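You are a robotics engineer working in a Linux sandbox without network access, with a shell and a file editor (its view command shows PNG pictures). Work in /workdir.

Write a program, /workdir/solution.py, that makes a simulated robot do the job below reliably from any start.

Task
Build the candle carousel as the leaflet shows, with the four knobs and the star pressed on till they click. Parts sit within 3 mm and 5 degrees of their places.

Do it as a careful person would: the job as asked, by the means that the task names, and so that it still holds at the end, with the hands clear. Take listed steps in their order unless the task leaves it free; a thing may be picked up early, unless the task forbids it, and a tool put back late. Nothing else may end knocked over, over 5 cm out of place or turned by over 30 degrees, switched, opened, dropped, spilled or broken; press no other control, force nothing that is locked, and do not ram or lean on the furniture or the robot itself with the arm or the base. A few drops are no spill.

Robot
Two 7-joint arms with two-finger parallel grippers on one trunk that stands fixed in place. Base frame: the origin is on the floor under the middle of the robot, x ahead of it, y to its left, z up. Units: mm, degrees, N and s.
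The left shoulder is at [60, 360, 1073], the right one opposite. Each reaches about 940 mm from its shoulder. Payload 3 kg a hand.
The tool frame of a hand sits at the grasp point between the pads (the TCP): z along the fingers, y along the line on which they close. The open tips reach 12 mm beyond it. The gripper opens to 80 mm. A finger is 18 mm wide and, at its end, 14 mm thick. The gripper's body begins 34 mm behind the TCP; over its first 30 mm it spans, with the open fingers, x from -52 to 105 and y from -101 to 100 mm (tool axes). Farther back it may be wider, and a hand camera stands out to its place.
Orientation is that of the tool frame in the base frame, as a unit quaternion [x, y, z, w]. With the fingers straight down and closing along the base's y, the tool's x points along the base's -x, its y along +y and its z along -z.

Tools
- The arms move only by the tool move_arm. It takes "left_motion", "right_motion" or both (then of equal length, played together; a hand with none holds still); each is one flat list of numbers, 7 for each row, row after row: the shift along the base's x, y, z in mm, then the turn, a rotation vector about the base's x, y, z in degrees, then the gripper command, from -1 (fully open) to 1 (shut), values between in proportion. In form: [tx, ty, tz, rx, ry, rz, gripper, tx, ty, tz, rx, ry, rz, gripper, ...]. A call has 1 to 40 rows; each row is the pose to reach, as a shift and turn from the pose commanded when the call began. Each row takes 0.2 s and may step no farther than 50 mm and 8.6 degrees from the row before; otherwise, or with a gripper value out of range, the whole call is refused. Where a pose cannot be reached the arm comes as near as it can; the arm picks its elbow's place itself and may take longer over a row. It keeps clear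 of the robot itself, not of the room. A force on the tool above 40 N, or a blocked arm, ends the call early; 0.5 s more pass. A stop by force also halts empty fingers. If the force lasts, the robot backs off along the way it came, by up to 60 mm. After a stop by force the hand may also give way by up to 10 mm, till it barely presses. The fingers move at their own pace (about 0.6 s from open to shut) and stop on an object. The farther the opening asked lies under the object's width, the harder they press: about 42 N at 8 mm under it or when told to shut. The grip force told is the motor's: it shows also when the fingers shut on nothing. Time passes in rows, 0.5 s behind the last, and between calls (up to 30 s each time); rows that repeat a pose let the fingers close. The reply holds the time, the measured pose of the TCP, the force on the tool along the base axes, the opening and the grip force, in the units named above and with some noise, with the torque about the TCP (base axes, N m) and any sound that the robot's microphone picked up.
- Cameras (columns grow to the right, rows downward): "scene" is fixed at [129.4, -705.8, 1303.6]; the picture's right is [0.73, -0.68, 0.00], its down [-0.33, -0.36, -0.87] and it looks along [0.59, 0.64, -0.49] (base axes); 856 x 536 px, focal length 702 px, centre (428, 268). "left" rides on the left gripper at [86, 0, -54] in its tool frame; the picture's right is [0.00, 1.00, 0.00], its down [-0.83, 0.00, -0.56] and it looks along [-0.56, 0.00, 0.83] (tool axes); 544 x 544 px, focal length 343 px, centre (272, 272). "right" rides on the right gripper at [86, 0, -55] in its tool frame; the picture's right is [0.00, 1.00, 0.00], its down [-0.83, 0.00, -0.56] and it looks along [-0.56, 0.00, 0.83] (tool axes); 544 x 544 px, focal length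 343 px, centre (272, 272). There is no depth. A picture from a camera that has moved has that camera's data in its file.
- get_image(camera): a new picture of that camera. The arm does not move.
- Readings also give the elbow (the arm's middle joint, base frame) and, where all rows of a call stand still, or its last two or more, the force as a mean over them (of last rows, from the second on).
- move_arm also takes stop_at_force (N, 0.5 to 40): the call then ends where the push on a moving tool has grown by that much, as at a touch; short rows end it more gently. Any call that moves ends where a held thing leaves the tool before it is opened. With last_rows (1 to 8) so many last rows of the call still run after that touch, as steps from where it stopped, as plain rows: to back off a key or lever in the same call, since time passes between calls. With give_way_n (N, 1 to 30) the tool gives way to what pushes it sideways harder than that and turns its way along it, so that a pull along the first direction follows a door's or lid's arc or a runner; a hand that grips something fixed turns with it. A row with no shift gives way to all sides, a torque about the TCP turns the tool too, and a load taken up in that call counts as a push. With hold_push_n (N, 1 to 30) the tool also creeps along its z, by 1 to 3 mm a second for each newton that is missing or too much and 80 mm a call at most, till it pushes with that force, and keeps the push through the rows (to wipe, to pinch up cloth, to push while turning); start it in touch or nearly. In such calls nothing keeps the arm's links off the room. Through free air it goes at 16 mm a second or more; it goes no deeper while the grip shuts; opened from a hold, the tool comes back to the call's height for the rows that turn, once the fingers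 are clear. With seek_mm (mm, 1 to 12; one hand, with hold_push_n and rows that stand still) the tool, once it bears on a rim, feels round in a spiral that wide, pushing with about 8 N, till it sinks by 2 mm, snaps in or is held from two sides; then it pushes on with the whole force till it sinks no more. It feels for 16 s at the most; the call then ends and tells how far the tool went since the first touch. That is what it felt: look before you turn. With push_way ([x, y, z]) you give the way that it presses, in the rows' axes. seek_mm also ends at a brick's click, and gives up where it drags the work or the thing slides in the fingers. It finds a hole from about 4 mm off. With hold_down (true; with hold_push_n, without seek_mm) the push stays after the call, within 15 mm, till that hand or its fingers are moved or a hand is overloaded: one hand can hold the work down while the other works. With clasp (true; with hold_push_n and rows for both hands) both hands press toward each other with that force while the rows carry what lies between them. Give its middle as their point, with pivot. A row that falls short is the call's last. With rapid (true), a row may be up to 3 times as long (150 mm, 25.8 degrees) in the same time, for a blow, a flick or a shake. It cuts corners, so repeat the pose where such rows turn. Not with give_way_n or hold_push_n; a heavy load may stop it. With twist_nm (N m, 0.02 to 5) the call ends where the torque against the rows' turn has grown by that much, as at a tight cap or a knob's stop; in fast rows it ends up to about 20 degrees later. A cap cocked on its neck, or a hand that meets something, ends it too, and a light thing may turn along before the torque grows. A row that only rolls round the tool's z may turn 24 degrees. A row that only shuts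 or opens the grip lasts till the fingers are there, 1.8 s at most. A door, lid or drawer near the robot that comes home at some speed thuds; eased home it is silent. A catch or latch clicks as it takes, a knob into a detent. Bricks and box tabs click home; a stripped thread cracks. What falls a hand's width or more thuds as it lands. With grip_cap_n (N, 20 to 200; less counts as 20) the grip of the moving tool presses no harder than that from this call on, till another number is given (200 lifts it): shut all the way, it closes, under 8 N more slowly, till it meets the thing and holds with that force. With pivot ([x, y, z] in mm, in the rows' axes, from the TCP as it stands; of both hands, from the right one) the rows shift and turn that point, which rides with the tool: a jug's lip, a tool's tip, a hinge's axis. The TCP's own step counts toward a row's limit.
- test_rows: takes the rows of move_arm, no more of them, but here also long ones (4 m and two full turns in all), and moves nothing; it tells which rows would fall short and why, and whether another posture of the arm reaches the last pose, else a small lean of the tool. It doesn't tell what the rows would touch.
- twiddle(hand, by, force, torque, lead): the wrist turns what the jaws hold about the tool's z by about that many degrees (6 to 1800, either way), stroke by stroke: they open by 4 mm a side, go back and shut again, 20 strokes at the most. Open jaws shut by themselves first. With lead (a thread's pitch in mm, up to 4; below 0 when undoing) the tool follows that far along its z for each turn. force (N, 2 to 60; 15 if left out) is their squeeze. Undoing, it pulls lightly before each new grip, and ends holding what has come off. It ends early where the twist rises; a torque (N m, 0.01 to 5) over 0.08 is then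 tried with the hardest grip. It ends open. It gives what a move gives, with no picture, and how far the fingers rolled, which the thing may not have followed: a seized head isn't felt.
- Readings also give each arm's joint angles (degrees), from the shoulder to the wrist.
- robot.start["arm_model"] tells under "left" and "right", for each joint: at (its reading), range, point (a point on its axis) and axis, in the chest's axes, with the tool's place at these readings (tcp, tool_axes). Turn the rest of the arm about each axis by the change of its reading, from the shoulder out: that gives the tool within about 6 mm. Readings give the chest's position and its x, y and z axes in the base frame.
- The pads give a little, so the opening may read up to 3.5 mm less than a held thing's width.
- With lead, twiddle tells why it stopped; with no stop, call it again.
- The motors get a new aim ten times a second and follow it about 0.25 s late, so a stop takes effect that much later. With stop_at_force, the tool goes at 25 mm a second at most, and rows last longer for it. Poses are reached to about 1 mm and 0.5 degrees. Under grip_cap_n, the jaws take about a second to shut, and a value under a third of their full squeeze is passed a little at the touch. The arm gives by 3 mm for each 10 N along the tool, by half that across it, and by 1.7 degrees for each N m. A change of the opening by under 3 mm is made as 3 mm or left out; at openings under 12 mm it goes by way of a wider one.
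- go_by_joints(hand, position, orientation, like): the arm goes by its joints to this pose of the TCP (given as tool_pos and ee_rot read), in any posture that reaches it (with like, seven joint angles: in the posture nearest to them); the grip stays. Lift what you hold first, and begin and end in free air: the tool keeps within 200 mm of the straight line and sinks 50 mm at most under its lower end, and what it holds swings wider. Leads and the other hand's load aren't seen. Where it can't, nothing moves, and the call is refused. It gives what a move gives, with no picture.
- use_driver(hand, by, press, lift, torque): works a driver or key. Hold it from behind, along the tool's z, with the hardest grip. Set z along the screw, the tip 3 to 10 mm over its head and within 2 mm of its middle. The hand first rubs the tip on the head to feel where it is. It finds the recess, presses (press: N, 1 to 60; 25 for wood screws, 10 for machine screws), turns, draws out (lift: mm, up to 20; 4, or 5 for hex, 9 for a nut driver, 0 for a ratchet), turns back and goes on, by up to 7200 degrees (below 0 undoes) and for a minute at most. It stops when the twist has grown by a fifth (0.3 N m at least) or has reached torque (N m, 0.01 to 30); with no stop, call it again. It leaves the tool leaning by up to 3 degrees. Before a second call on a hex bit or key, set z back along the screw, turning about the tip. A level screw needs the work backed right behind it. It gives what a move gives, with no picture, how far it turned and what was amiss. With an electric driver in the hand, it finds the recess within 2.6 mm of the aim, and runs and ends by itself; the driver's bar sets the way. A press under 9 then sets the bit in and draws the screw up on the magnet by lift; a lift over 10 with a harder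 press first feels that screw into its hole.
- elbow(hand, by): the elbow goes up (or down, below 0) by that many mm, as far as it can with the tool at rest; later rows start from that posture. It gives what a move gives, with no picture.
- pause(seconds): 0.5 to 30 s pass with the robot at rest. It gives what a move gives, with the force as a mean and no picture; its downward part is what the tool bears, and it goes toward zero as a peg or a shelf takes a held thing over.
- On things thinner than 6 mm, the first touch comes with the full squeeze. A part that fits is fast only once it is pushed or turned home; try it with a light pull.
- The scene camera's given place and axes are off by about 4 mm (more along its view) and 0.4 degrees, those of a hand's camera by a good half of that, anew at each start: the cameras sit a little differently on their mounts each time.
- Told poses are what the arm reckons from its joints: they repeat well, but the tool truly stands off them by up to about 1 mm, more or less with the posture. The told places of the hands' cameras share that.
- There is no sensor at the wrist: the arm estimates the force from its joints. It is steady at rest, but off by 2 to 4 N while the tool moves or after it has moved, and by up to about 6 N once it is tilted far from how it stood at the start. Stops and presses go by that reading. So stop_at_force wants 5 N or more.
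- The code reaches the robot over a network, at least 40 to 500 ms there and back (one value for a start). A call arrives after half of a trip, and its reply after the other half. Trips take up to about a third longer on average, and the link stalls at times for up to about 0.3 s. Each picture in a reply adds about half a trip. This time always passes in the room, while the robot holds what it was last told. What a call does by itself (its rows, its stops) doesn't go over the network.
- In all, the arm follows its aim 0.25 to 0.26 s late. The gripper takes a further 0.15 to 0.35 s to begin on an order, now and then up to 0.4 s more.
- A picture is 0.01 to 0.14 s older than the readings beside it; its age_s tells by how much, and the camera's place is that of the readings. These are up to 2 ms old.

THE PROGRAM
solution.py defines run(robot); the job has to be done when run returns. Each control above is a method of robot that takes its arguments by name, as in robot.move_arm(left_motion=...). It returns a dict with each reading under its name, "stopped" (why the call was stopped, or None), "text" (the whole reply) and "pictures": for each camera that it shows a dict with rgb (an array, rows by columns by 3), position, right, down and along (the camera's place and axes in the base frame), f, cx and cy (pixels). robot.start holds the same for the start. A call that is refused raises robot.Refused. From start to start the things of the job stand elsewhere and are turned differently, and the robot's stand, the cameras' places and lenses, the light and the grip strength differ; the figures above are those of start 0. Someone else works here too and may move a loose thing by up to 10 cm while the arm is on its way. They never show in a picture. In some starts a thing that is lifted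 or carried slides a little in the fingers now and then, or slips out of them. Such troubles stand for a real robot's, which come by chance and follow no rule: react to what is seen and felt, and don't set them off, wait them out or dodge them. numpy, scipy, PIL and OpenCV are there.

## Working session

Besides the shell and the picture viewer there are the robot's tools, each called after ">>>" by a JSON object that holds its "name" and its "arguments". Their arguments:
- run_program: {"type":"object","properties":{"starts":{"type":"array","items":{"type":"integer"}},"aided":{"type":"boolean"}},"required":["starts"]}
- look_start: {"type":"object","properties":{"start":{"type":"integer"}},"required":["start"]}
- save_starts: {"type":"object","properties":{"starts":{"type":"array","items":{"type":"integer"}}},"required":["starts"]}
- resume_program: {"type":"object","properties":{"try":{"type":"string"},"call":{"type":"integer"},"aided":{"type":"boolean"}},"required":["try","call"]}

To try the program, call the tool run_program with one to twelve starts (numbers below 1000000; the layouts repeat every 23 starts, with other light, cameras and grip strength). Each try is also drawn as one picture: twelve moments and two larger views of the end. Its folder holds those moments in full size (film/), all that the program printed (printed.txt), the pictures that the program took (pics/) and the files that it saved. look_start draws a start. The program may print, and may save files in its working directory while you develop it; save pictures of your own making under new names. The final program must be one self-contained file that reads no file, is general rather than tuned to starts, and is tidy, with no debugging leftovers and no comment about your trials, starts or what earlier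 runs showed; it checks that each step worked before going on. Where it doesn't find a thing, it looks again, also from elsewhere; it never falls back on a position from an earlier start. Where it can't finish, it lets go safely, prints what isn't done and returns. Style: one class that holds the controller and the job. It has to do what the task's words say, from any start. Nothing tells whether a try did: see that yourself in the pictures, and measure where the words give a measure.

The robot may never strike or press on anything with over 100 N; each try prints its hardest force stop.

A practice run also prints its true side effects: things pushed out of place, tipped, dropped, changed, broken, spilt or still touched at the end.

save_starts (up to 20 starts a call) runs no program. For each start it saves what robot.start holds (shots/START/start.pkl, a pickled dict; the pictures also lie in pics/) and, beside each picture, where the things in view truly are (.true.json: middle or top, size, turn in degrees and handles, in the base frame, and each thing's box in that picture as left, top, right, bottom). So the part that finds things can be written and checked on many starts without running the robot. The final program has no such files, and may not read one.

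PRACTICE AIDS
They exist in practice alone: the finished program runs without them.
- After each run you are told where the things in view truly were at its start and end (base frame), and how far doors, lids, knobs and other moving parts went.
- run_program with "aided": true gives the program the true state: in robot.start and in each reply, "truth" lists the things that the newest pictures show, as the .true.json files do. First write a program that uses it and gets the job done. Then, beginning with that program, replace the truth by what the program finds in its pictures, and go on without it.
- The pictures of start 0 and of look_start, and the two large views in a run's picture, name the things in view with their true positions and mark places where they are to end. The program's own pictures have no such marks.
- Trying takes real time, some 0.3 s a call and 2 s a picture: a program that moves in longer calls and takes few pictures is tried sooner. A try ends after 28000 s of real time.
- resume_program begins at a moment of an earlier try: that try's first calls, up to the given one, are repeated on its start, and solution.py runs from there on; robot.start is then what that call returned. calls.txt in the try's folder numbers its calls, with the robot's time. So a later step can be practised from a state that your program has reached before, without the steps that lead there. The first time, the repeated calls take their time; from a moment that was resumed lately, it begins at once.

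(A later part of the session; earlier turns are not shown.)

```bash
cd /workdir && cat src/d_vision.py src/e_search.py
```

```text
# ---------------------------------------------------------------- pictures

def project(view, points):
    local = apply(view.into, points)
    return view.centre + view.f * local[..., :2] / np.maximum(local[..., 2:], 1.0)


def rays(view, pixels):
    flat = (np.asarray(pixels, float) - view.centre) / view.f
    return unit(np.concatenate([flat, np.ones(flat.shape[:-1] + (1,))], -1) @ view.pose[:3, :3].T)


def on_level(view, pixels, height):
    way = rays(view, pixels)
    return view.pose[:3, 3] + way * (height - view.pose[2, 3]) / np.minimum(way[..., 2:], -1e-3)


def sample(image, pixels):
    grid = pixels.reshape(-1, 2).astype(np.float32)
    padded = np.pad(grid, ((0, -len(grid) % 512), (0, 0))).reshape(-1, 512, 2)
    values = cv2.remap(image, padded, None, cv2.INTER_LINEAR, borderMode=cv2.BORDER_REPLICATE)
    return values.reshape((-1,) + image.shape[2:])[:len(grid)].reshape(pixels.shape[:-1] + image.shape[2:])


def in_frame(view, pixels, margin=3):
    return ((pixels > margin) & (pixels < np.array(view.rgb.shape[1::-1]) - 1 - margin)).all(-1)


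def tones(rgb):
    """Saturation, hue and brightness, on a scale that the exposure does not change."""
    red, green, blue = cv2.split(np.log(cv2.GaussianBlur(rgb.astype(np.float32), (0, 0), 1.0) + 6))
    return red - blue, 2 * green - red - blue, (red + green + blue) / 3


def colour_balance(views):
    """A camera's colour cast and gain, from the table and the mats in its views."""
    ground = np.mgrid[600:880:4, -480:540:4, TABLE:TABLE + 1].reshape(3, -1).T
    seen = np.vstack([sample(cv2.merge(tones(view.rgb)[:2]), pixels[sample(view.free, pixels) * in_frame(view, pixels) > 0])
                      for view in views for pixels in [project(view, ground)]])
    table, mat = (np.median(seen[abs(seen[:, 0] - np.percentile(seen[:, 0], p)) < 0.1], axis=0) for p in (80, 8))
    for _ in range(4):
        table, mat = (np.median(seen[np.abs(seen - middle).max(1) < 0.15], axis=0) for middle in (table, mat))
    return Record(table=table, gain=1.05 / np.clip(table[0] - mat[0], 0.8, 1.35))


def add_colours(view, balance):
    """Gives the view a map for each colour: how well each pixel matches it, from 0 to 1."""
    saturation, hue, brightness = tones(view.rgb)
    seen = (0.73 + (saturation - float(balance.table[0])) * float(balance.gain),
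            0.25 + (hue - float(balance.table[1])) * float(balance.gain), brightness)
    view.colours = np.array([1 / (1 + sum(((s - m) / w) ** 2 for s, m, w in zip(seen, *tone)) ** 2)
                             for tone in TONES.values()], np.float32)


def told_pose(picture):
    left, _, right = np.linalg.svd(np.column_stack([picture["right"], picture["down"], picture["along"]]))
    return pose(picture["position"], left @ right)


def make_view(picture, camera, tool, opening):
    """A hand camera's picture with the poses of camera and tool."""
    red, green, blue = cv2.split(np.log(cv2.GaussianBlur(picture["rgb"].astype(np.float32), (0, 0), 0.7) + 25))
    view = Record(rgb=picture["rgb"], pose=camera, into=inverse(camera), tool=tool, f=picture["f"], colours=None,
                  centre=np.array([picture["cx"], picture["cy"]]) - 0.5, free=np.ones(red.shape, np.float32),
                  contrast=cv2.merge([(red + green + blue) / 3, 1.6 * (red - green), 1.6 * (green - blue)]),
                  blockers=[(fingers(round(opening)), tool)])
    for finger in view.blockers[0][0].pieces:
        corners = np.round(project(view, apply(tool, finger.skin))).astype(np.int32)
        cv2.fillConvexPoly(view.free, cv2.convexHull(corners), 0)
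    return view


def visible_edges(shape, where, view, others=(), most=260):
    """The shape's edge samples that the view should show: index, and whether each is on the outline."""
    eye = apply(inverse(where), view.pose[:3, 3])
    sight = eye - shape.point
    front_a, front_b = (shape.side_a * sight).sum(1) > 0, (shape.side_b * sight).sum(1) > 0
    outline = front_a != front_b
    index = np.flatnonzero(outline | (front_a & front_b & shape.sharp))
    index = index[in_frame(view, project(view, apply(where, shape.point[index])))]
    share = max(len(index) / (2 * most), 1)
    index = index[(np.arange(len(index)) * 0.618034 % 1) * share < 1]
    if shape.pieces:
        index = index[~hidden(shape, shape.point[index], eye, -0.3)]
    for other, place in list(others) + view.blockers:
        into = inverse(place)
        index = index[~hidden(other, apply(into @ where, shape.point[index]), apply(into, view.pose[:3, 3]), 0.3)]
    return Record(index=index, outline=outline[index], share=share)


def match_edges(shape, where, view, edges, reach, pivot):
    """Looks across each edge sample for the picture's edge: its offset in pixels, the trust in it, the
    offset's change with a shift and turn of the shape, and the length of edge (pixels) that the sample stands for."""
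    index, turn = edges.index, where[:3, :3]
    points = apply(where, shape.point[index])
    sight = points - view.pose[:3, 3]
    outward = (shape.side_a[index] + shape.side_b[index]) @ turn.T
    tangent = shape.tangent[index] @ turn.T
    across = np.cross(tangent, sight)
    across *= np.where((across * outward).sum(1) < 0, -1, 1)[:, None]
    across = np.where(shape.sharp[index, None], across, np.cross(sight, np.cross(outward, sight)))
    across = across @ view.pose[:3, :3]
    across /= np.maximum(np.hypot(across[:, 0], across[:, 1]), 1e-9)[:, None]
    normal, depth = across[:, :2], sight @ view.pose[:3, 2]
    pull = across @ view.pose[:3, :3].T * (view.f / depth)[:, None]
    slope = np.column_stack([pull, np.radians(np.cross(points - pivot, pull))])

    steps = np.arange(-np.ceil(2.2 * reach) - 1.5, np.ceil(2.2 * reach) + 1.6, 0.5 if reach < 3 else 1.0)
    spots = project(view, points)[:, None] + steps[:, None] * normal[:, None]
    side = normal[:, None, ::-1] * [0.7, -0.7]
    seen = sample(view.contrast, spots + side) + sample(view.contrast, spots - side)
    strength = np.linalg.norm(seen[:, 2:] - seen[:, :-2], axis=2) / (4 * (steps[1] - steps[0]))
    before, here, after = strength[:, :-2], strength[:, 1:-1], strength[:, 2:]
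    offset = steps[2:-2] + (steps[1] - steps[0]) * np.clip(
        0.5 * (before - after) / np.minimum(before - 2 * here + after, -1e-6), -0.5, 0.5)
    weight = ((here >= before) & (here > after)) * here ** 2 / (here ** 2 + 0.045 ** 2)
    if view.colours is not None:
        inner = np.clip(np.round(spots[:, 2:-2] - 2 * normal[:, None]).astype(int), 0,
                        np.array(view.rgb.shape[1::-1]) - 1)
        weight *= 0.15 + 0.85 * view.colours[shape.colour[index, None], inner[..., 1], inner[..., 0]]
    weight *= np.exp(-0.5 * (offset / reach) ** 2)
    keen = weight ** 2 * np.sqrt(here)
    offset = (keen * offset).sum(1) / (keen.sum(1) + 1e-12)
    extent = shape.span[index] * view.f / depth * np.linalg.norm(np.cross(tangent, unit(sight)), axis=1)
    return offset, weight.max(1), slope, extent * edges.share * np.where(edges.outline, 1.0, 0.6)


def fit(shape, start, views, slack, others=(), reaches=(5, 3, 1.8, 1.0), pivot=None, axes=None, prior=None):
    """Fits the shape's edges to the views. slack: how far it may shift along and turn about the given axes.
    Gives the pose, the share of its edges that were found, a score, and the doubt left in the six figures."""
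    prior = start if prior is None else prior
    pivot = shape.middle if pivot is None else np.array(pivot, float)
    frame = np.kron(np.eye(2), np.eye(3) if axes is None else axes)
    stiff = np.zeros((7, 7))
    stiff[:6, :6], stiff[6, 6] = frame @ np.diag(1 / np.square(np.array(slack, float))) @ frame.T, 1 / 0.25 ** 2
    where, bleed, normal = start, 0.0, stiff
    found = total = 0.0
    for stage, reach in enumerate(reaches):
        if stage != len(reaches) - 1 or not stage:
            edges = [visible_edges(shape, where, view, others) for view in views]
        for _ in range(3):
            centre = apply(where, pivot)
            away = np.r_[centre - apply(prior, pivot), turn_of(where[:3, :3] @ prior[:3, :3].T), bleed]
            normal, pull, found, total = stiff.copy(), -stiff @ away, 0.0, 0.0
            for view, seen in zip(views, edges):
                if len(seen.index):
                    offset, trust, slope, extent = match_edges(shape, where, view, seen, reach, centre)
                    slope = np.column_stack([slope, seen.outline])
                    weight = trust * extent / (8 * (0.2 + 0.25 * reach) ** 2)
                    normal += slope.T @ (slope * weight[:, None])
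                    pull += slope.T @ (weight * (offset - bleed * seen.outline))
                    found, total = found + trust @ extent, total + extent.sum()
            step = np.linalg.solve(normal, pull)
            where = pose(centre + step[:3], step[3:6]) @ pose(-centre) @ where
            bleed += step[6]
    doubt = np.sqrt(np.diag(frame.T @ np.linalg.inv(normal)[:6, :6] @ frame))
    return Record(pose=where, share=found / max(total, 30.0), score=found - 0.3 * total, seen=total, doubt=doubt)


def camera_mount(pictures):
    """Where a hand's camera truly sits in the tool frame, from how it sees the open finger pads."""
    views, pads = [make_view(picture, CAMERA, np.eye(4), 80) for picture in pictures], pad_edges(80)
    shifts = np.mgrid[-8:8.1:0.8, -8:8.1:0.8, -8:8.1:0.8].reshape(3, -1).T
    outward, score = 0.6 * unit(pads.side_a + pads.side_b)[::4], 0
    for view in views:
        view.blockers = []
        outside, inside = (sample(view.contrast[..., 0], project(view, pads.point[::4] + shifts[:, None] + side))
                           for side in (outward, -outward))
        score += np.clip(outside - inside, -0.2, 0.4).sum(1)
    result = fit(pads, pose(shifts[score.argmax()]), views, (3, 3, 3, 0.15, 0.15, 0.15), reaches=(3, 1.5, 1.0),
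                 pivot=CAMERA[:3, 3], prior=np.eye(4))
    return pose(turn=(0, -0.25, 0)) @ inverse(result.pose) @ CAMERA


# ---------------------------------------------------------------- finding things

VOXEL = 3.0
SEARCH_BOX = np.array([[500, -600, TABLE - 1], [960, 680, TABLE + 20]])


def box_around(point, reach):
    return np.array([[*(point[:2] + side * reach), height] for side, height in zip((-1, 1), SEARCH_BOX[:, 2])])


def unexplained(view, known, colour):
    """The view's pixels that show neither the fingers nor this colour on any of the known (shape, pose) pairs."""
    free = view.free.copy()
    for shape, where in known:
        for piece in shape.pieces:
            points = apply(where, piece.skin if piece.colour == colour else np.zeros((0, 3)))
            for pixel, depth in zip(project(view, points), apply(view.into, points)[:, 2]):
                if depth > 30 and abs(pixel).max() < 2000:
                    cv2.circle(free, (int(pixel[0]), int(pixel[1])), int(view.f / depth * 4.8) + 1, 0, -1)
    return free


def colour_volume(views, known, colour, low, size, step=VOXEL):
    """For each cell of a box (indexed z, y, x), how well the views agree that it has the colour."""
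    total = np.zeros((*size[::-1], 2), np.float32)
    for view in views:
        mask = unexplained(view, known, colour)
        image = cv2.merge([view.colours[COLOURS.index(colour)] * mask, mask])
        lens = np.array([[view.f, 0, view.centre[0]], [0, view.f, view.centre[1]], [0, 0, 1]]) @ view.into[:3]
        for k, level in enumerate(total):
            warp = lens @ [[step, 0, low[0]], [0, step, low[1]], [0, 0, low[2] + k * step], [0, 0, 1]]
            level += cv2.warpPerspective(image, warp, level.shape[1::-1], flags=cv2.INTER_LINEAR | cv2.WARP_INVERSE_MAP)
    return total[..., 0] / np.maximum(total[..., 1], 1.5)


def resting(shape, tilt):
    """The shape tipped over by tilt, with its middle over the origin and its lowest point on it."""
    tipped = pose(turn=(tilt, 0, 0)) @ pose(-shape.middle * [0, 0, 1])
    return shifted(tipped, -apply(tipped, shape.skin)[:, 2].min() * UP)


@lru_cache(None)
def probes(kind, tilt):
    """For each colour of a resting part: points that should have it, and points beside them that should not."""
    shape = PARTS[kind].shape
    where = resting(shape, tilt)
    skin = apply(where, shape.skin)
    grid = np.mgrid[tuple(slice(a, b, 2.0) for a, b in zip(skin.min(0) - (9, 9, -2), skin.max(0) + (9, 9, 0)))]
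    grid, out = np.moveaxis(grid, 0, -1), {}
    for colour in dict.fromkeys(piece.colour for piece in shape.pieces):
        pieces = Record(pieces=[piece for piece in shape.pieces if piece.colour == colour])
        gap = distance(pieces, apply(inverse(where), grid.reshape(-1, 3))).reshape(grid.shape[:3])
        inside, beside = grid[gap < -0.8], grid[(gap < 8) & (gap.min(2, keepdims=True) > 3.5)]
        out[colour] = [points[np.random.default_rng(0).choice(len(points), 60 if shape.radius > 40 else 30)]
                       for points in (inside, beside)]
    return out


def rests(kind, tilts, step):
    """The ways in which a part may rest: tilt and yaw, in steps that move its ends by about step mm."""
    this = PARTS[kind]
    for tilt in tilts:
        period = 360 if tilt % 180 else this.period
        count = max(int(np.radians(period) * min(this.shape.radius, 60) / step), 1)
        yield from ((tilt, yaw) for yaw in np.arange(count) * period / count)


def search(kind, tilts, views, known, low, high, most):
    """Likely poses of a part whose foot lies in a box, by its colours alone: (score, pose), the best first."""
    shape = PARTS[kind].shape
    edge = int(shape.radius / VOXEL) + 5
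    low = np.array(low, float) - VOXEL * np.array([edge, edge, 0])
    levels = int((high[2] - low[2]) / VOXEL) + 1
    size = np.r_[((high[:2] - low[:2]) / VOXEL).astype(int) + edge, levels + int(np.ptp(shape.skin[:, 2]) / VOXEL) + 4]
    volumes = {colour: colour_volume(views, known, colour, low, size).ravel() for colour in probes(kind, 0)}
    strides = np.array([1, size[0], size[0] * size[1]])
    everywhere = np.mgrid[edge:size[0] - edge, edge:size[1] - edge, :levels].reshape(3, -1).T @ strides
    main = next(iter(volumes))
    stained = np.flatnonzero(volumes[main] > 0.4)
    allowed = np.zeros(size.prod(), bool)
    allowed[everywhere] = True
    found = []
    for tilt, yaw in rests(kind, tilts, 8.0):
        turn = standing((0, 0, 0), yaw)
        offsets = {colour: [np.round(apply(turn, points) / VOXEL).astype(int) @ strides for points in pair]
                   for colour, pair in probes(kind, tilt).items()}
        cells = np.unique(np.concatenate([stained - offset for offset in offsets[main][0][:3]]))
        cells = cells[allowed[np.clip(cells, 0, len(allowed) - 1)]]
        cells = cells[volumes[main][cells[:, None] + offsets[main][0][:10]].mean(1) > 0.35]
        score = np.mean([volumes[colour][cells[:, None] + inside].mean(1) - volumes[colour][cells[:, None] + beside].mean(1)
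                         for colour, (inside, beside) in offsets.items()], axis=0)
        places = low + VOXEL * np.column_stack(np.unravel_index(cells, size[::-1])[::-1])
        found += [(score[i], standing(places[i], yaw) @ resting(shape, tilt)) for i in peaks(score, places, most)]
    middles = np.array([apply(where, shape.middle) for _, where in found]).reshape(-1, 3)
    return [found[i] for i in peaks(np.array([score for score, _ in found]), middles, most)]


def peaks(score, places, most):
    """The indices of the best scores, none of them close to a better one."""
    score, out = score.copy(), []
    while len(out) < most and len(score) and score.max() > 0.08:
        out.append(score.argmax())
        score[np.hypot(*(places - places[out[-1]])[:, :2].T) < 14] = 0
    return out


def measure(kind, start, views, others, shift=6.0, reaches=(5, 3, 1.8, 1.0)):
    """Fits a resting part from a pose near its own."""
    this, upright = PARTS[kind], abs(start[2, 2]) > 0.9
    lean = this.lean if upright else 12.0
    spin = 15.0 if this.period else 0.01
    return fit(this.shape, start, views, (shift, shift, shift, lean, lean, spin), others, reaches, axes=start[:3, :3])


def sinking(shape, where, floor):
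    """How deep a pose lies in the floor: the least and the most that the floor's steps leave open."""
    points = apply(where, shape.skin)
    under = np.array([floor[cells(points + 4 * toward(azimuth))] for azimuth in range(0, 360, 90)])
    return (under.min(0) - points[:, 2]).max(), (under.max(0) - points[:, 2]).max()


def unrest(shape, where, floor):
    """From 0 to 1: how far a pose is from resting on the floor, neither sunk into it nor floating."""
    least, most = sinking(shape, where, floor)
    return float(np.clip((max(least, -most - 1) - 2) / 4, 0, 1))


def rested(shape, where, floor):
    """A pose that nearly rests on the floor, made to rest on it. On level ground, what stands is upright."""
    least, most = sinking(shape, where, floor)
    if least == most and angle(where[:3, 2], UP) < 6:
        where = standing(apply(where, shape.middle) - shape.middle, heading(where[:3, 0]))
        least, _ = sinking(shape, where, floor)
    return shifted(where, least * UP) if -2.5 < least < 4 else where


def settle(kind, tilts, near, views, others, floor):
    """Tries every way in which a part may rest about where a pose is, and keeps the one that fits best."""
    shape, tries = PARTS[kind].shape, []
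    middle = apply(near, shape.middle)
    foot = np.r_[middle[:2], apply(near, shape.skin)[:, 2].min()]
    scale = max(max(view.f / length(view.pose[:3, 3] - middle) for view in views), 1.3)

    def merit(result):
        return result.score - 0.2 * result.seen * unrest(shape, result.pose, floor)

    for start in [near] + [standing(foot, yaw) @ resting(shape, tilt) for tilt, yaw in rests(kind, tilts, 10.0)]:
        tries.append(measure(kind, start, views, others, reaches=(2.8 * scale, 1.3 * scale)))
    best = sorted(tries, key=merit)[-5:]
    return max((measure(kind, result.pose, views, others, reaches=(3, 1.8, 1.0)) for result in best), key=merit)


def measure_closely(kind, start, views, others, floor):
    this = PARTS[kind]
    others = beside(others, apply(start, this.shape.middle))
    if this.topples:
        return settle(kind, this.tilts, start, views, others, floor)
    return measure(kind, start, views, others, reaches=(8, 5, 3, 1.8, 1.0))


def overlaps(shape, where, others):
    """Whether a shape lies in one of the others, or is one of them."""
    for other, place in others:
        gap = distance(other, apply(inverse(place) @ where, shape.skin))
        if (gap < 1.5).mean() > 0.4 or (distance(shape, apply(inverse(where) @ place, other.skin)) < -2.5).sum() > 2:
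            return True
        if (gap < -3).mean() > 0.03:
            return True
    return False


def best_views(views, point, most):
    """The nearest of the views that have the point in their picture."""
    pixels = [project(view, point) for view in views]
    views = [view for view, pixel in zip(views, pixels) if in_frame(view, pixel, 10) and sample(view.free, pixel) > 0.5]
    return sorted(views, key=lambda view: length(view.pose[:3, 3] - point))[:most]


def beside(others, point, reach=150.0):
    return [(shape, where) for shape, where in others if length(apply(where, shape.middle) - point) < shape.radius + reach]


def on_table(ground, point):
    """Whether a point is over the table and in front of the leaflet."""
    return cv2.dilate(ground.table.astype(np.uint8), disc(5))[cells(point)] and ground.floor[cells(point)] <= TABLE + 2 * MAT


def find(kind, tilts, views, known, ground, count, box=SEARCH_BOX):
    """Parts of a kind that rest on the table and are none of the known (shape, pose) pairs, the surest first."""
    shape, fitted, found = PARTS[kind].shape, [], []
    for colour_score, where in search(kind, tilts, views, known, *box, 2 * count + 4):
        middle = apply(where, shape.middle)
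        sure = [(shape, result.pose) for result in fitted if result.trust > 1.2]
        near, others = best_views(views, middle, 4), beside(list(known) + sure, middle)
        if len(sure) == count or not near or not on_table(ground, middle) or overlaps(shape, where, others):
            continue
        if len(tilts) > 1 or kind == "turntable":
            result = settle(kind, tilts, where, near, others, ground.floor)
        else:
            result = measure(kind, where, near, others)
        result.trust = result.share + colour_score - 0.2 * unrest(shape, result.pose, ground.floor)
        if result.share > 0.22 and result.trust > 0.6 and not overlaps(shape, result.pose, others):
            fitted.append(result)
    for result in sorted(fitted, key=lambda result: -result.trust):
        if not overlaps(shape, result.pose, [(shape, other.pose) for other in found]):
            found.append(result)
    return found
```

```bash
cd /workdir && cat src/f_room.py
```

```text
# ---------------------------------------------------------------- the table as a map of heights

MAP_LOW, MAP_STEP, MAP_SIZE = np.array([400.0, -780.0]), 1.5, np.array([500, 1100])


def cells(points):
    """Row and column in the map."""
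    index = np.clip(np.round((points[..., :2] - MAP_LOW) / MAP_STEP).astype(np.int32), 0, MAP_SIZE - 1)
    return index[..., 1], index[..., 0]


def disc(radius):
    return cv2.getStructuringElement(cv2.MORPH_ELLIPSE, (2 * int(radius / MAP_STEP) + 1,) * 2)


def depth_in(mask):
    return np.minimum(cv2.distanceTransform(mask.astype(np.uint8), cv2.DIST_L2, 5), 200) * MAP_STEP


def place_of(rows, columns):
    return MAP_LOW + MAP_STEP * np.stack([columns, rows], -1)


def level(where, yaw=0.0):
    """A pose stood flat on the table, and turned by yaw."""
    return standing((*where[:2, 3], TABLE), heading(where[:3, 0]) + yaw)


def read_table(views, before):
    """The heights of mats, risers and leaflet, where mats and table lie bare, and the area of the table.
    The leaflet is read only once, before parts that are put up in front of it can hide it."""
    def layer(colour, height, least=0.5):
        return (colour_volume(views, (), colour, (*MAP_LOW, height), (*MAP_SIZE, 1), MAP_STEP)[0] > least).astype(np.uint8)

    def large(mask, area=15000):
        outlines = cv2.findContours(mask, cv2.RETR_EXTERNAL, cv2.CHAIN_APPROX_SIMPLE)[0]
        return [outline for outline in outlines if cv2.contourArea(outline) * MAP_STEP ** 2 > area]

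    blue = cv2.morphologyEx(layer("blue", TABLE + MAT), cv2.MORPH_OPEN, disc(4))
    wood = cv2.morphologyEx(layer("table", TABLE, 0.4), cv2.MORPH_OPEN, disc(6))
    mats, table = np.zeros_like(blue), np.zeros_like(blue)
    for outline in large(cv2.morphologyEx(blue, cv2.MORPH_CLOSE, disc(16))):
        cv2.fillConvexPoly(mats, np.round(cv2.boxPoints(cv2.minAreaRect(outline))).astype(np.int32), 1)
    for outline in large(cv2.morphologyEx(wood | mats, cv2.MORPH_CLOSE, disc(8))):
        cv2.fillConvexPoly(table, cv2.convexHull(outline), 1)
    risers = cv2.morphologyEx(layer("table", TABLE + 2 * MAT) * (depth_in(mats) > 6), cv2.MORPH_OPEN, disc(3))
    risers = cv2.drawContours(np.zeros_like(mats), large(risers, 480), -1, 1, cv2.FILLED)
    floor = TABLE + MAT * (mats + cv2.dilate(risers, disc(2)))

    white = cv2.morphologyEx(layer("white", TABLE + 2), cv2.MORPH_OPEN, disc(4))
    white[:, :cells(np.array([860.0, 0.0]))[1]] = 0
    behind = np.cumsum(np.maximum.accumulate(cv2.dilate(white, np.ones((21, 3), np.uint8)), axis=1), axis=1)
    leaflet = TABLE + np.minimum(2.2 * MAP_STEP * behind, 210)
    leaflet = leaflet if before.leaflet is None else before.leaflet
    return Record(floor=np.maximum(floor, leaflet).astype(np.float32), leaflet=leaflet, table=table > 0,
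                  bare=np.where(mats, blue, wood * (depth_in(1 - mats) > 4)) > 0)


def height_map(floor, placed):
    """The floor with (shape, pose) pairs on it. What overhangs counts as solid down to the floor."""
    top = floor.copy()
    for shape, where in placed:
        points = apply(where, np.vstack([shape.skin, shape.point]))
        np.maximum.at(top, cells(points), points[:, 2].astype(np.float32))
    return cv2.morphologyEx(top, cv2.MORPH_CLOSE, np.ones((7, 7), np.uint8))


def free_spots(bare, top, radius, near, most):
    """Places on bare mat or table with room for a part, spread out, the nearest first."""
    rows, columns = np.nonzero(depth_in(bare) > radius + 12)
    places, spots = np.column_stack([place_of(rows, columns), top[rows, columns]]), []
    while len(places) and len(spots) < most:
        spots.append(places[np.linalg.norm(places[:, :2] - near, axis=1).argmin()])
        places = places[np.linalg.norm(places - spots[-1], axis=1) > 45]
    return spots


# ---------------------------------------------------------------- room and reach for the hand

def frustum(near, far, step):
    """Points on a block between two rectangles (x from, x to, y from, y to, z), without its far face."""
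    near, far, points = np.array(near, float), np.array(far, float), []
    for share in np.linspace(0, 1, int(abs(far[4] - near[4]) / step) + 2):
        x0, x1, y0, y1, z = near + share * (far - near)
        xs, ys = (np.linspace(a, b, int((b - a) / step) + 2) for a, b in ((x0, x1), (y0, y1)))
        points += [(x, y, z) for x in xs for y in ys if not share or x in (xs[0], xs[-1]) or y in (ys[0], ys[-1])]
    return np.array(points)


@lru_cache(None)
def hand_points(opening):
    """Points on the fingers, the gripper's body, its camera and the wrist, in the tool frame."""
    finger = np.vstack([frustum((-10, 10, 0, 14, 12), (-10, 10, 0, 15, -7), 4),
                        frustum((-10, 10, 7, 15, -7), (-11, 11, 7, 27, -33), 5)]) + (0, opening / 2, 0)
    wrist = [(*radius * toward(a)[:2], z) for z, radius in zip(range(-100, -260, -14), [46] * 4 + [60] * 8)
             for a in range(0, 360, 12)]
    return np.vstack([finger, finger * (1, -1, 1), wrist,
                      frustum((-22, 22, -101, 101, -33), (-33, 33, -103, 103, -100), 7),
                      frustum((-53, -22, -16, 16, -45), (-53, -22, -16, 16, -90), 6),
                      frustum((70, 90, -22, 22, -43), (70, 106, -22, 22, -58), 6),
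                      frustum((26, 106, -22, 22, -58), (26, 100, -22, 22, -90), 7)]).astype(np.float32)


def spread(tools, points):
    """The points at each of many poses."""
    tools = np.asarray(tools, np.float32)
    return points.astype(np.float32) @ tools[:, :3, :3].transpose(0, 2, 1) + tools[:, None, :3, 3]


def arm_points(shoulder, tools):
    """For each tool pose, points on the underside of the wrist's housing and the forearm, with the elbow up."""
    z = tools[:, :3, 2]
    bend = tools[:, :3, 3] - 207 * z
    back = unit(unit(shoulder - bend) + 0.45 * UP)
    across = unit(np.cross(z, back))
    centres = [bend + 88 * np.cross(across, z) + aside * across + behind * back
               for aside, behind in ((-70, 0), (0, 0), (70, 0), (0, 110), (70, 110), (0, 220))]
    bowl = [radius * toward(azimuth) - depth * UP for radius, depth, step in ((0, 66, 360), (28, 58, 45), (55, 38, 24))
            for azimuth in range(0, 360, step)]
    return (np.stack(centres, 1)[:, :, None] + bowl).reshape(len(tools), -1, 3)


def room_over(top, shunned=()):
    """A height map with, for levels 3 mm apart, the sideways gap (in quarter mm) to whatever stands higher.
    shunned: tool poses that should not be used again if there are others."""
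    gaps = [cv2.convertScaleAbs(depth_in(top <= TABLE + 1 + 3 * k), alpha=4) for k in range(75)]
    return Record(top=top, gaps=np.array(gaps), shunned=shunned)


def side_room(room, world):
    """For each set of points, the gap between them and whatever stands higher than they do."""
    rows, columns = cells(world)
    above = (world[..., 2] - room.top[rows, columns]).min(1) > 0.6
    levels = np.clip(np.ceil((world[..., 2] - TABLE - 1) / 3).astype(np.int32), 0, len(room.gaps) - 1)
    return above * (room.gaps[levels, rows, columns].min(1) / 4 - 1)


def hand_turn(azimuth, tilt):
    """The fingers point along the azimuth, tilted from straight down; above 0 the camera is underneath."""
    return pose(turn=(0, 0, azimuth)) @ pose(turn=(0, -tilt, 0)) @ DOWN


def wrist_of(shoulder, tools):
    """For tool poses: how far the wrist is from the shoulder, and how far the hand is twisted outward."""
    x, z, place = tools[..., :3, 0], tools[..., :3, 2], tools[..., :3, 3] - shoulder
    flange = place - 207 * z
    stretch = np.linalg.norm(flange - 88 * unit(flange - (flange * z).sum(-1, keepdims=True) * z), axis=-1)
    level = x + x[..., 2:] / (1.001 - z[..., 2:]) * (z - UP)
    twist = np.degrees(np.arctan2(-level[..., 1], -level[..., 0]) - np.arctan2(flange[..., 1], flange[..., 0]))
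    return stretch, wrap(-np.sign(shoulder[1]) * twist - 45) + 45


def strain(shoulder, tools):
    """How awkward tool poses are for an arm and its camera: 0 at ease, infinite out of reach."""
    stretch, twist = wrist_of(shoulder, tools)
    outward = (tools[..., :2, 2] * unit(tools[..., :2, 3] - shoulder[:2])).sum(-1)
    cost = (np.maximum(stretch - 675, 0) / 20) ** 2 + (np.maximum(abs(twist - 20) - 30, 0) / 110) ** 2
    cost += 4 * (1 + tools[..., 2, 2]) + 2 * (tools[..., 2, 0] < -0.6)
    return np.where((stretch < 712) & (abs(twist - 45) < 150) & (outward < 0.68) & (tools[..., 2, 2] < -0.15), cost, np.inf)


def tightness(gap):
    return np.where(gap > 1.5, (np.maximum(11 - gap, 0) / 5) ** 2, np.inf)


def effort(shoulders, room, tools, opening):
    """For each arm and tool pose, how awkward and how tight it is."""
    cost = np.array([strain(shoulder, tools) for shoulder in shoulders])
    gap = np.where(np.isfinite(cost).any(0), np.inf, 0)
    for points in (hand_points(opening)[::9], hand_points(opening)):
        live = gap > 1.5
        if live.any():
            gap[live] = side_room(room, spread(tools[live], points))
    cost += tightness(gap)
    for shoulder, arm_cost in zip(shoulders, cost):
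        live = np.isfinite(arm_cost)
        if live.any():
            arm_cost[live] += tightness(side_room(room, arm_points(shoulder, tools[live])) / 3 - 3)
    for tool in room.shunned:
        cost += 2 * (np.linalg.norm((tools - tool) * (100, 100, 100, 2), axis=(1, 2)) < 45)
    return cost


def between(a, b, step, turn_step=7.5):
    """Poses on the straight way from a to b, without a."""
    turn = turn_of(b[:3, :3] @ a[:3, :3].T)
    count = int(max(length(b[:3, 3] - a[:3, 3]) / step, length(turn) / turn_step)) + 1
    return [pose(a[:3, 3] + share * (b[:3, 3] - a[:3, 3]), pose(turn=share * turn)[:3, :3] @ a[:3, :3])
            for share in np.arange(1, count + 1) / count]


def swept(shoulder, a, b):
    """Poses from a to b that twist the hand the way round that the wrist allows."""
    leans = [swing(-UP, end[:3, 2]) for end in (a, b)]
    first, last = (heading(-(pose(turn=-lean) @ end)[:3, 0]) for lean, end in zip(leans, (a, b)))
    twist = -np.sign(shoulder[1]) * (wrist_of(shoulder, b)[1] - wrist_of(shoulder, a)[1])
    twist += wrap(last - first - twist)
    count = int(max(length(b[:3, 3] - a[:3, 3]) / 30, (abs(twist) + length(leans[1] - leans[0])) / 7.5)) + 1
    return [pose(a[:3, 3] + share * (b[:3, 3] - a[:3, 3]), leans[0] + share * (leans[1] - leans[0]))
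            @ hand_turn(first + share * twist, 0) for share in np.linspace(0, 1, count + 1)]


def lifts(shoulder, top, tools, points, margin=14.0):
    """How far each tool pose has to rise for the points and the arm to pass over everything."""
    world = np.concatenate([spread(tools, points), arm_points(shoulder, tools)], axis=1)
    return np.maximum((cv2.dilate(top, disc(margin + 4))[cells(world)] - world[..., 2]).max(1) + margin, 0)


def route(shoulder, top, a, b, points):
    """A way from a that first rises, then sinks, and passes over everything. It ends over b if b is not in the clear."""
    tools = np.array(swept(shoulder, a, b))
    need = lifts(shoulder, top, tools, points) + tools[:, 2, 3]
    end = pose((*b[:2, 3], need[-1]), b[:3, :3])
    need = ndimage.maximum_filter1d(need, 3)
    tools[:, 2, 3] = np.minimum(np.maximum.accumulate(need), np.maximum.accumulate(need[::-1])[::-1])
    stops = [a, tools[0], *tools, tools[-1], end]
    return [tool for here, there in zip(stops, stops[1:]) for tool in between(here, there, 36, 7.6)]


def outlooks(shoulder, top, point):
    """Two poses from which an arm's camera sees a point well from different sides, and their cost."""
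    tools = np.array([pose(point) @ hand_turn(azimuth, tilt) @ pose((0, 0, -65))
                      for azimuth, tilt in product(range(0, 360, 15), (-20, 0, 12, 24, 36))])
    rise = lifts(shoulder, top, tools, hand_points(80))
    tools[:, 2, 3] += rise
    eyes = unit((tools @ CAMERA)[:, :3, 3] - point)
    sight = point + eyes[:, None] * np.arange(30, 150, 4.0)[:, None]
    blocked = (cv2.dilate(top, disc(7))[cells(sight)] > sight[..., 2]).any(1)
    cost = strain(shoulder, tools) + rise / 25 + 5 * blocked
    pairs = cost[:, None] + cost + np.where(eyes @ eyes.T < 0.8, 0, 20)
    return Record(cost=pairs.min(), tools=tools[list(np.unravel_index(pairs.argmin(), pairs.shape))])


# ---------------------------------------------------------------- choosing grasps

@lru_cache(None)
def turns_about(count):
    return np.array([standing((0, 0, 0), 360 * k / count) for k in range(count)])


def grasp_styles(kind, where):
    """The ways to hold a part as it rests: the tool in the part's frame, and the turns of the part that suit it too."""
    this, tipped, styles = PARTS[kind], angle(where[:3, 2], UP), []
    lying = tipped > 45 and bool(this.lying)
    rolled = heading(where[2]) - 90 if this.period else 0
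    for hold in this.lying if lying else [this.upright]:
        frame = standing(hold.at, rolled) @ pose(turn=(-tipped, 0, 0)) if lying else pose(hold.at)
        deepest = apply(where, hold.at)[2] - apply(where, this.shape.skin)[:, 2].min() - 1.3 if lying else np.inf
        for azimuth, tilt, dip, aside in product(hold.azimuths, hold.tilts, hold.dips, hold.asides):
            turn = hand_turn(azimuth, tilt)
            grasp = frame @ shifted(turn, (aside, 0, 12 * abs(turn[2, 2]) + 10 * abs(turn[2, 0]) - min(dip, deepest)))
            for gap in (8.0, 4.5):
                opening = int(hold.width + 2 * gap)
                if distance(this.shape, apply(grasp, hand_points(opening))).min() > 0.7:
                    styles.append(Record(grasp=grasp, width=hold.width, opening=opening, turns=turns_about(hold.turns),
                                         lying=lying, cost=hold.price + (gap < 8) + 0.3 * (hold.dips[0] - dip + abs(aside))))
    return styles


def pick_costs(style, starts, shoulders, room):
    """The cost of a grasp for each arm, each start and each turn of the part."""
    tools = (np.array(starts)[:, None] @ style.turns).reshape(-1, 4, 4) @ style.grasp
    return style.cost + effort(shoulders, room, tools, style.opening).reshape(len(shoulders), len(starts), -1)


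def access(kind, starts, shoulders, room):
    """For each of some starts that rest alike, the cost of the easiest grasp."""
    return np.min([pick_costs(style, starts, shoulders, room).min((0, 2)) for style in grasp_styles(kind, starts[0])], axis=0)


def best_moves(kind, starts, goals, shoulders, room):
    """For each of some starts that rest alike, the cheapest move to one of the goals, each a (pose, price, seat)."""
    best = [Record(cost=np.inf) for _ in starts]
    if not (starts and goals):
        return best
    ends, prices = np.array([goal[0] for goal in goals]), np.array([goal[1] for goal in goals])
    for style in grasp_styles(kind, starts[0]):
        picks = pick_costs(style, starts, shoulders, room)
        if not np.isfinite(picks).any():
            continue
        puts = effort(shoulders, room, ends @ style.grasp, style.opening) + prices
        for arm, i in np.ndindex(picks.shape[:2]):
            cost = picks[arm, i].min() + puts[arm].min()
            if cost < best[i].cost:
                start, (goal, _, seat) = starts[i] @ style.turns[picks[arm, i].argmin()], goals[puts[arm].argmin()]
                best[i] = Record(cost=cost, arm=arm, style=style, start=start, goal=goal, seat=seat)
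    return best


def set_downs(kind, rests, onward, leans, turns):
    """Goals for setting a part down on its way, priced by the onward move. It may be let go leaning a little."""
    shape = PARTS[kind].shape
    return [(shifted(rest @ turn @ resting(shape, lean), drop * UP), move.cost + 4 + lean / 10 + drop / 2, None)
            for rest, move in zip(rests, onward) if move.cost < np.inf
            for turn, lean, drop in product(turns_about(turns), leans, (0, 3.5, 7) if kind == "knob" else (0, 3.5))]


def cheapest(options):
    return min(options, key=lambda option: option.cost)


def plan(kind, start, goals, spots, shoulders, room, later=None):
    """The next move for a part: to one of the goals, or else to a spot from which it gets there more easily.
    later: the room that there will be when its turn comes, if that is not now."""
    def best(ends):
        return best_moves(kind, [start], ends, shoulders, room)[0]

    def by_way_of(rests, leans, turns):
        return set_downs(kind, rests, best_moves(kind, rests, goals, shoulders, later or room), leans, turns)

    this, move, stands = PARTS[kind], best([] if later else goals), []
    if move.cost > 7 and this.topples is not None:
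        stands = by_way_of([standing(spot) for spot in spots], {0, this.topples / 2, this.topples}, 24)
        move = cheapest([move, best(stands)])
    if move.cost > 10 and this.lying:
        goals, flat = goals + stands[::5], resting(this.shape, this.tilts[len(this.tilts) // 2])
        rests = [standing(spot, yaw) @ flat for spot in spots[::3] for yaw in range(0, 360, 30)]
        move = cheapest([move, best(by_way_of(rests, {0}, 1))])
    return move


def tools_behind(skin, way):
    """Tool poses with the shut fingers just behind a part that is to be pushed one way, and the price of each."""
    low, high, tools, prices = skin[:, 2].min(), skin[:, 2].max(), [], []
    for azimuth, tilt in product(range(0, 360, 30), (0, -32, 32)):
        turn = hand_turn(azimuth, tilt)
        tips = apply(turn, hand_points(0))
        for height in np.arange(low + 2.5, high - 3, 2.0):
            lift = (height - tips[:, 2].min()) * UP
            face, foot = skin[skin[:, 2] > height + 1], tips[tips[:, 2] + lift[2] < high + 1]
            place = (face.mean(0) - foot.mean(0)) * (1, 1, 0)
            place += way * ((face @ way).min() - ((foot + place) @ way).max() - 4)
            tools += [shifted(turn, place + lift + aside * np.cross(way, UP)) for aside in (0, -6, 6)]
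            prices += [(height - low) / 5 + aside for aside in (0, 1.5, 1.5)]
    return np.array(tools), np.array(prices)


def plan_shove(kind, start, table, shoulders, room):
    """A push with the shut fingers that gets a part out of a corner: the arm, the first tool pose and the shift."""
    skin, inland, options = apply(start, PARTS[kind].shape.skin), depth_in(table), [Record(cost=np.inf)]
    ways = [toward(azimuth) for azimuth in range(0, 360, 20)]
    for way, onward in zip(ways, access(kind, [shifted(start, 30 * way) for way in ways], shoulders, room)):
        path = skin + way * np.arange(0, 41, 5)[:, None, None] + 2 * UP
        blocked = (room.top[cells(path)] > path[..., 2]).mean(1)
        if blocked.max() > blocked[0] + 0.01 or blocked[-1] > 0.01 or inland[cells(path[-1])].min() < 25:
            continue
        tools, prices = tools_behind(skin, way)
        cost = prices + np.max([effort(shoulders, room, pose(gone * way) @ tools, 0) for gone in (0, 20, 40)], axis=0)
        arm, best = np.unravel_index(cost.argmin(), cost.shape)
        cost = cost[arm, best] + min(onward, 20) - min(side_room(room, path[-1:])[0], 30) / 6
        options.append(Record(cost=cost, arm=arm, tool=tools[best], shift=40 * way))
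    return cheapest(options)
```

```bash
cd /workdir && sed -n 1,340p src/g_job.py
```

```text
# ---------------------------------------------------------------- the controller and the job

SEARCH_ORDER = ("turntable", "fan", "brace", "spindle", "pillar", "candle", "tree", "star", "knob")
SURVEYS = ([(570, 460, 0), (720, 460, -15), (720, 260, 0), (570, 260, 0), (570, 60, 10), (720, 60, 0)],
           [(540, 520, -35), (660, 560, -60), (700, 340, -50), (560, 180, 40), (690, 150, 50), (600, -20, 30)])
SEEN, SURE = 0.28, 0.45
REST_JOINTS = [0, -25, 0, 147, 0, 58, 0]


def among(thing, things):
    return any(thing is other for other in things)


class Carousel:
    """Finds the parts and puts them together with both arms."""

    def __init__(self, robot):
        self.robot, self.reading = robot, robot.start
        self.hands = [self.make_hand("left", 1), self.make_hand("right", -1)]
        self.shoulders = [hand.shoulder for hand in self.hands]
        self.things, self.holders, self.doubted, self.tried = [], [], [], []
        self.ground = Record(floor=np.full(MAP_SIZE[::-1], TABLE, np.float32), leaflet=None)
        self.base_in_reach, self.unchecked, self.snapped, self.early_moves = False, [], False, 0

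    def make_hand(self, name, side):
        start = self.robot.start
        hand = Record(name=name, side=side, opening=80.0, held=None, mount=None, balance=None,
                      rest=pose((450, 450 * side, 1050)) @ DOWN,
                      shoulder=np.add(start["chest position"], start["arm_model"][name]["point"][0]))
        hand.camera_offset = start["pictures"][name]["position"] - (self.tool(hand) @ CAMERA)[:3, 3]
        return hand

    # ------------------------------------------------------------ what stands where

    def all_of(self, kind):
        return [thing for thing in self.things if thing.kind == kind]

    def base(self):
        if not self.all_of("base"):
            raise RuntimeError("the base cannot be found")
        return self.all_of("base")[0]

    def seated(self, kind):
        return [thing for thing in self.all_of(kind) if thing.seat is not None]

    def placed(self, *without):
        return [(PARTS[thing.kind].shape, thing.pose) for thing in self.things if not among(thing, without)]

    def heights(self, *without):
        return height_map(self.ground.floor, self.placed(*without) + self.holders)

    def seat_pose(self, kind, seat):
        return (self.seated("turntable")[0] if kind == "tree" else self.base()).pose @ PARTS[kind].seats[seat]

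    def free_seats(self, kind):
        taken = [thing.seat for thing in self.seated(kind)]
        return [seat for seat in range(len(PARTS[kind].seats)) if seat not in taken]

    def carry_along(self, things, change):
        for thing in things:
            thing.pose = change @ thing.pose

    def assembly(self):
        return [thing for thing in self.things if thing.seat is not None]

    def forget(self, thing):
        self.things = [other for other in self.things if other is not thing]

    def foreseen(self, kind, base_pose):
        """The job as it will stand when the turn of a kind of part has come."""
        later, earlier = copy(self), list(PARTS)[:list(PARTS).index(kind)]
        later.things = [Record(kind="base", pose=base_pose, seat=0)]
        later.things += [thing for thing in self.things if thing.kind not in earlier]
        for name in earlier[1:]:
            later.things += [Record(kind=name, pose=later.seat_pose(name, seat), seat=seat) for seat in later.free_seats(name)]
        return later

    def doubt(self, thing, why):
        """Gives up a step because of a part, which then has to be found anew."""
        self.doubted.append(thing)
        raise RuntimeError(f"the {thing.kind} {why}")

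    # ------------------------------------------------------------ moving

    def tool(self, hand):
        return pose(self.reading[hand.name + "_tool_pos"], Rotation.from_quat(self.reading[hand.name + "_ee_rot"]).as_matrix())

    def width(self, hand):
        return self.reading[hand.name + "_grip_width"]

    def off(self, hand, goal):
        return length(self.tool(hand)[:3, 3] - goal[:3, 3])

    def listen(self, reply):
        self.snapped |= any(sound in reply.get("heard", "") for sound in ("snap", "click"))

    def follow(self, hand, tools, **guard):
        """Plays tool poses as rows. Tells whether it got through them without being stopped."""
        while tools:
            start, rows = self.tool(hand), []
            tools = between(start, tools[0], 45, 7.5) + tools[1:]
            for tool in tools[:40]:
                turn = turn_of(tool[:3, :3] @ start[:3, :3].T)
                if length(turn) > 100:
                    break
                rows += [*(tool[:3, 3] - start[:3, 3]), *turn, 1 - hand.opening / 40]
            self.reading = self.robot.move_arm(**{hand.name + "_motion": [float(value) for value in rows]}, **guard)
            self.listen(self.reading)
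            if hand.held and self.width(hand) < 0.8:
                kind, hand.held = hand.held.kind, None
                raise RuntimeError(f"the {kind} slipped out of the hand")
            if self.reading["stopped"]:
                return False
            tools = tools[len(rows) // 7:]
        return True

    def slide(self, hand, goal, step=20.0, **guard):
        return self.follow(hand, between(self.tool(hand), goal, step, step / 3) + [goal], **guard)

    def feel_to(self, hand, goal, slow_from=12.0, force=7.0):
        """Goes to a pose, slowly at the end, and stops at a touch. Tells whether it touched nothing."""
        way = between(self.tool(hand), goal, 1.25, 1.0)
        quick = max(len(way) - int(slow_from / 1.25), 0)
        return self.follow(hand, way[3:quick:4] + way[quick:] + [goal], stop_at_force=force)

    def rise(self, hand, height, step=12.0):
        self.slide(hand, shifted(self.tool(hand), height * UP), step)

    def set_opening(self, hand, opening):
        hand.opening = opening
        self.follow(hand, [self.tool(hand)] * 3)

    def bulk(self, hand):
        """Points on the hand and on what it holds, in the tool frame, with room for that to slide down."""
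        points = hand_points(int(max(hand.opening, self.width(hand))))
        if not hand.held:
            return points
        skin = apply(hand.held.pose, PARTS[hand.held.kind].shape.skin)
        return np.vstack([points, skin, skin + (0, 0, 16)])

    def elbow_swing(self, hand):
        return abs(self.reading[hand.name + "_joint angles"][2])

    def transit(self, hand, goal):
        """Goes over everything to where the way down to a pose begins. Tells whether the arm got there."""
        way = route(hand.shoulder, self.heights(), self.tool(hand), goal, self.bulk(hand))
        if not self.follow(hand, way + way[-1:]):
            raise RuntimeError(f"the {hand.name} arm was stopped on its way")
        return self.off(hand, way[-1]) < 4 and length(turn_of(inverse(way[-1]) @ self.tool(hand))) < 3

    def park(self, hand):
        """Takes a hand out of the way, in a plain posture: over many moves an arm wanders to where its joints run out."""
        there = self.off(hand, hand.rest) < 20 or self.transit(hand, hand.rest)
        if not there or self.elbow_swing(hand) > 20:
            self.reading = self.robot.go_by_joints(hand=hand.name, position=hand.rest[:3, 3].tolist(),
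                                                   orientation=[0, 1, 0, 0], like=REST_JOINTS)

    def travel(self, hand, goal):
        """A transit for which the other hand first makes room. If it falls short, it is made anew from rest."""
        self.park(self.hands[1] if hand is self.hands[0] else self.hands[0])
        if not self.transit(hand, goal):
            self.park(hand)
            if not self.transit(hand, goal):
                raise RuntimeError(f"the {hand.name} arm did not reach its pose")
        if self.elbow_swing(hand) > 40:
            self.reading = self.robot.elbow(hand=hand.name, by=300)

    # ------------------------------------------------------------ looking

    def picture(self, hand):
        reply = self.robot.get_image(camera=hand.name)
        self.listen(reply)
        return reply["pictures"][hand.name]

    def view_of(self, hand, picture):
        tool = shifted(told_pose(picture), -hand.camera_offset) @ inverse(CAMERA)
        view = make_view(picture, tool @ hand.mount, tool, self.width(hand))
        if hand.balance:
            add_colours(view, hand.balance)
        return view

    def look(self, hand):
        return self.view_of(hand, self.picture(hand))

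    def survey(self, stations):
        """Views of the whole table. The first ones also give each camera's mount and colour cast."""
        views = []
        for hand in self.hands:
            hand.opening, pictures = 80.0, []
            for x, y, azimuth in stations:
                self.travel(hand, pose((x, hand.side * y + 30, 990)) @ hand_turn(hand.side * azimuth, 0))
                pictures.append(self.picture(hand))
            if hand.mount is None:
                hand.mount = camera_mount(pictures)
                hand.balance = colour_balance([self.view_of(hand, picture) for picture in pictures])
            views += [self.view_of(hand, picture) for picture in pictures]
        return views

    def take_stock(self):
        """Checks the parts that are known and finds the others, with a second round of views if some are missing."""
        views, known = [], [thing for thing in self.things if thing.seat is None and not among(thing, self.doubted)]
        for stations in SURVEYS:
            views += self.survey(stations)
            self.ground, self.things = read_table(views, self.ground), self.assembly()
            self.find_base(views)
            self.things += known
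            exposed = () if self.seated("brace") else ("tree", "candle", "pillar")
            for thing in [thing for thing in self.things if thing.seat is None or thing.kind in exposed]:
                if not self.still_there(thing, views):
                    self.forget(thing)
                    self.unchecked += [thing] * (thing.seat is not None)
            for thing in self.unchecked:
                if thing.seat in self.free_seats(thing.kind):
                    thing.pose = self.seat_pose(thing.kind, thing.seat)
                    self.check_seat(thing)
            for kind in SEARCH_ORDER:
                self.add_found(kind, views)
            if all(len(self.all_of(kind)) >= len(PARTS[kind].seats) for kind in PARTS):
                break
        if not self.holders:
            self.holders = [(PARTS[thing.kind].holder, pose(thing.pose[:3, 3])) for thing in self.things
                            if PARTS[thing.kind].holder and thing.seat is None and thing.pose[2, 2] > 0.9]

    def still_there(self, thing, views):
        """Whether the views show a part where it was, or hide that place."""
        middle = apply(thing.pose, PARTS[thing.kind].shape.middle)
        result = measure(thing.kind, thing.pose, best_views(views, middle, 4), beside(self.placed(thing), middle))
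        return result.share > 0.22 or result.seen < 60

    def find_base(self, views):
        """Finds the base, and with it whatever has been put on it."""
        starts = [where for _, where in search("base", (0,), views, (), *SEARCH_BOX, 2)]
        last, load, results = self.base().pose if self.things else np.eye(4), self.placed()[1:], []
        for start in starts + [last] * bool(self.things):
            start = max(start @ turns_about(4), key=lambda turned: turned[:3, 0] @ last[:3, 0])
            others = [(shape, start @ inverse(last) @ where) for shape, where in load]
            results.append(measure("base", start, best_views(views, start[:3, 3], 4), others))
        best = max(results, key=lambda result: result.score, default=None)
        if best and best.share > 0.22:
            self.things = self.things or [Record(kind="base", pose=last, seat=0)]
            self.carry_along(self.things, best.pose @ inverse(last))

    def add_found(self, kind, views):
        """Parts that come in holders are looked for upright first."""
        this = PARTS[kind]
        for tilts in dict.fromkeys([(0,) if this.holder else this.tilts, this.tilts]):
            lacking = len(this.seats) - len(self.all_of(kind))
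            if lacking > 0:
                found = find(kind, tilts, views, self.placed(), self.ground, lacking)
                found.sort(key=lambda result: sum(length((result.pose - thing.pose)[:3, 3]) < 20 for thing in self.doubted)
                           - result.trust)
                self.things += [Record(kind=kind, pose=result.pose, seat=None) for result in found[:lacking]]

    def look_at(self, point):
        """Two close views of a point, by the hand that gets them best."""
        top, views = self.heights(), []
        options = [(outlooks(hand.shoulder, top, point), hand) for hand in self.hands]
        best, hand = min(options, key=lambda option: option[0].cost)
        hand.opening = 80.0
        for tool in sorted(best.tools, key=lambda tool: self.off(hand, tool)):
            self.travel(hand, tool)
            views.append(self.look(hand))
        return views

    def inspect(self, thing):
        """Measures a loose part from close by. Where the views leave doubt, they are searched around its place."""
        kind, this = thing.kind, PARTS[thing.kind]
        for _ in range(3):
            middle = apply(thing.pose, this.shape.middle)
            views, others = self.look_at(middle), self.placed(thing)
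            result = measure_closely(kind, thing.pose, views, others, self.ground.floor)
            if result.share < SURE and thing.seat is None:
                box = box_around(middle, 110 if result.share < SEEN else 35)
                found = [measure_closely(kind, option.pose, views, others, self.ground.floor)
                         for option in find(kind, this.tilts, views, others, self.ground, 1, box)[:1] if option.trust > 0.9]
                result = max([result] + found, key=lambda option: option.share)
            if result.share < SEEN:
                break
            where = rested(this.shape, result.pose, self.ground.floor) if this.topples else result.pose
            self.carry_along(self.assembly() if kind == "base" else [thing], where @ inverse(thing.pose))
            if length(apply(where, this.shape.middle) - middle) < 30:
                return
        self.doubt(thing, "is not where it was")

    def measure_held(self, hand, view, bumped=False):
        """Corrects where the held part sits between the pads, and tells whether it was seen there. One view shows
        a swing poorly, so only a much better fit counts as one, unless the part has bumped into something."""
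        held, this = hand.held, PARTS[hand.held.kind]
        across, results = view.tool[:3, 1], []
        steady = (0.8, 0.3, 2.5, 0.3, 1.5) if held.move.style.lying else (0.3, 0.3, 2.5, 0.3, 0.4)
        for slid, swung in product((0, 5, 10, 15, 21), (0, -12, 12, -24, 24)):
            start = shifted(view.tool @ pose(turn=(0, swung, 0)) @ held.pose, -slid * UP)
            axes = np.column_stack([unit(np.cross(across, start[:3, 2])), across, start[:3, 2]])
            slack = (*((1.5, 0.3, 2.5, 0.5, 4) if swung else steady), 3 if this.period else 0.01)
            result = fit(this.shape, start, [view], slack, (), (7, 4, 2, 1.0), apply(inverse(start), view.tool[:3, 3]), axes)
            handicap = 0.05 * bool(slid) + (0.08 if bumped else 0.18) * bool(swung)
            results.append((result.score - handicap * result.seen, result))
        result = max(results, key=lambda pair: pair[0])[1]
        if result.share > SEEN:
            held.pose = inverse(view.tool) @ result.pose
            view.blockers.append((this.shape, result.pose))
        return result.share > SEEN

    def follow_base(self, view):
        """Follows the base, and all that is on it, if a view shows it shifted a little."""
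        base, shape, others = self.base(), PARTS["base"].shape, self.placed(self.base())
        rough = max((fit(shape, level(base.pose, yaw), [view], (5, 5, 0.02, 0.01, 0.01, 5), others, (reach, 5, 2.5))
                     for yaw, reach in ((0, 5), (0, 16), (-5, 12), (5, 12))), key=lambda option: option.score)
        result = fit(shape, rough.pose, [view], (3, 3, 3, 0.01, 0.01, 2), others, (6, 3, 1.8, 1.0))
        if result.share > SEEN:
            self.carry_along(self.assembly(), level(result.pose) @ inverse(base.pose))
        return result.share > SEEN or result.seen < 300

    def shift_of(self, group, frame, views):
        """How views show a group of seated parts to be shifted, and turned about the spindle."""
        spins = group[0].kind in ("turntable", "fan")
        shape = make_shape(*[moved(piece, inverse(frame) @ thing.pose)
                             for thing in group for piece in PARTS[thing.kind].shape.pieces])
        result = max((fit(shape, frame @ standing((0, 0, 0), yaw), views, (0.8, 0.8, 0.5, 0.5, 0.5, 6 if spins else 0.7),
                          self.placed(*group), pivot=(0, 0, 0)) for yaw in (range(-27, 28, 9) if spins else (0,))),
                     key=lambda option: option.score)
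        return result.pose @ inverse(frame) if result.share > SEEN else np.eye(4)

    def follow_turntable(self, views):
        group = self.seated("turntable") + self.seated("tree")
        self.carry_along(group, self.shift_of(group, group[0].pose, views))

    def measure_seat(self, kind, seat, view):
        """The seat's pose as its host shows it. A flat view does not tell how far off the host is."""
        if not self.follow_base(view):
            raise RuntimeError("the base is not where it was")
        if kind == "tree":
            self.follow_turntable([view])
        hosts, expected = self.seated(PARTS[kind].host), self.seat_pose(kind, seat)
        if hosts[0].kind in ("base", "turntable"):
            return expected
        seen = self.shift_of(hosts, hosts[0].pose if len(hosts) == 1 else self.base().pose, [view]) @ expected
        sight = unit(expected[:3, 3] - view.pose[:3, 3])
```

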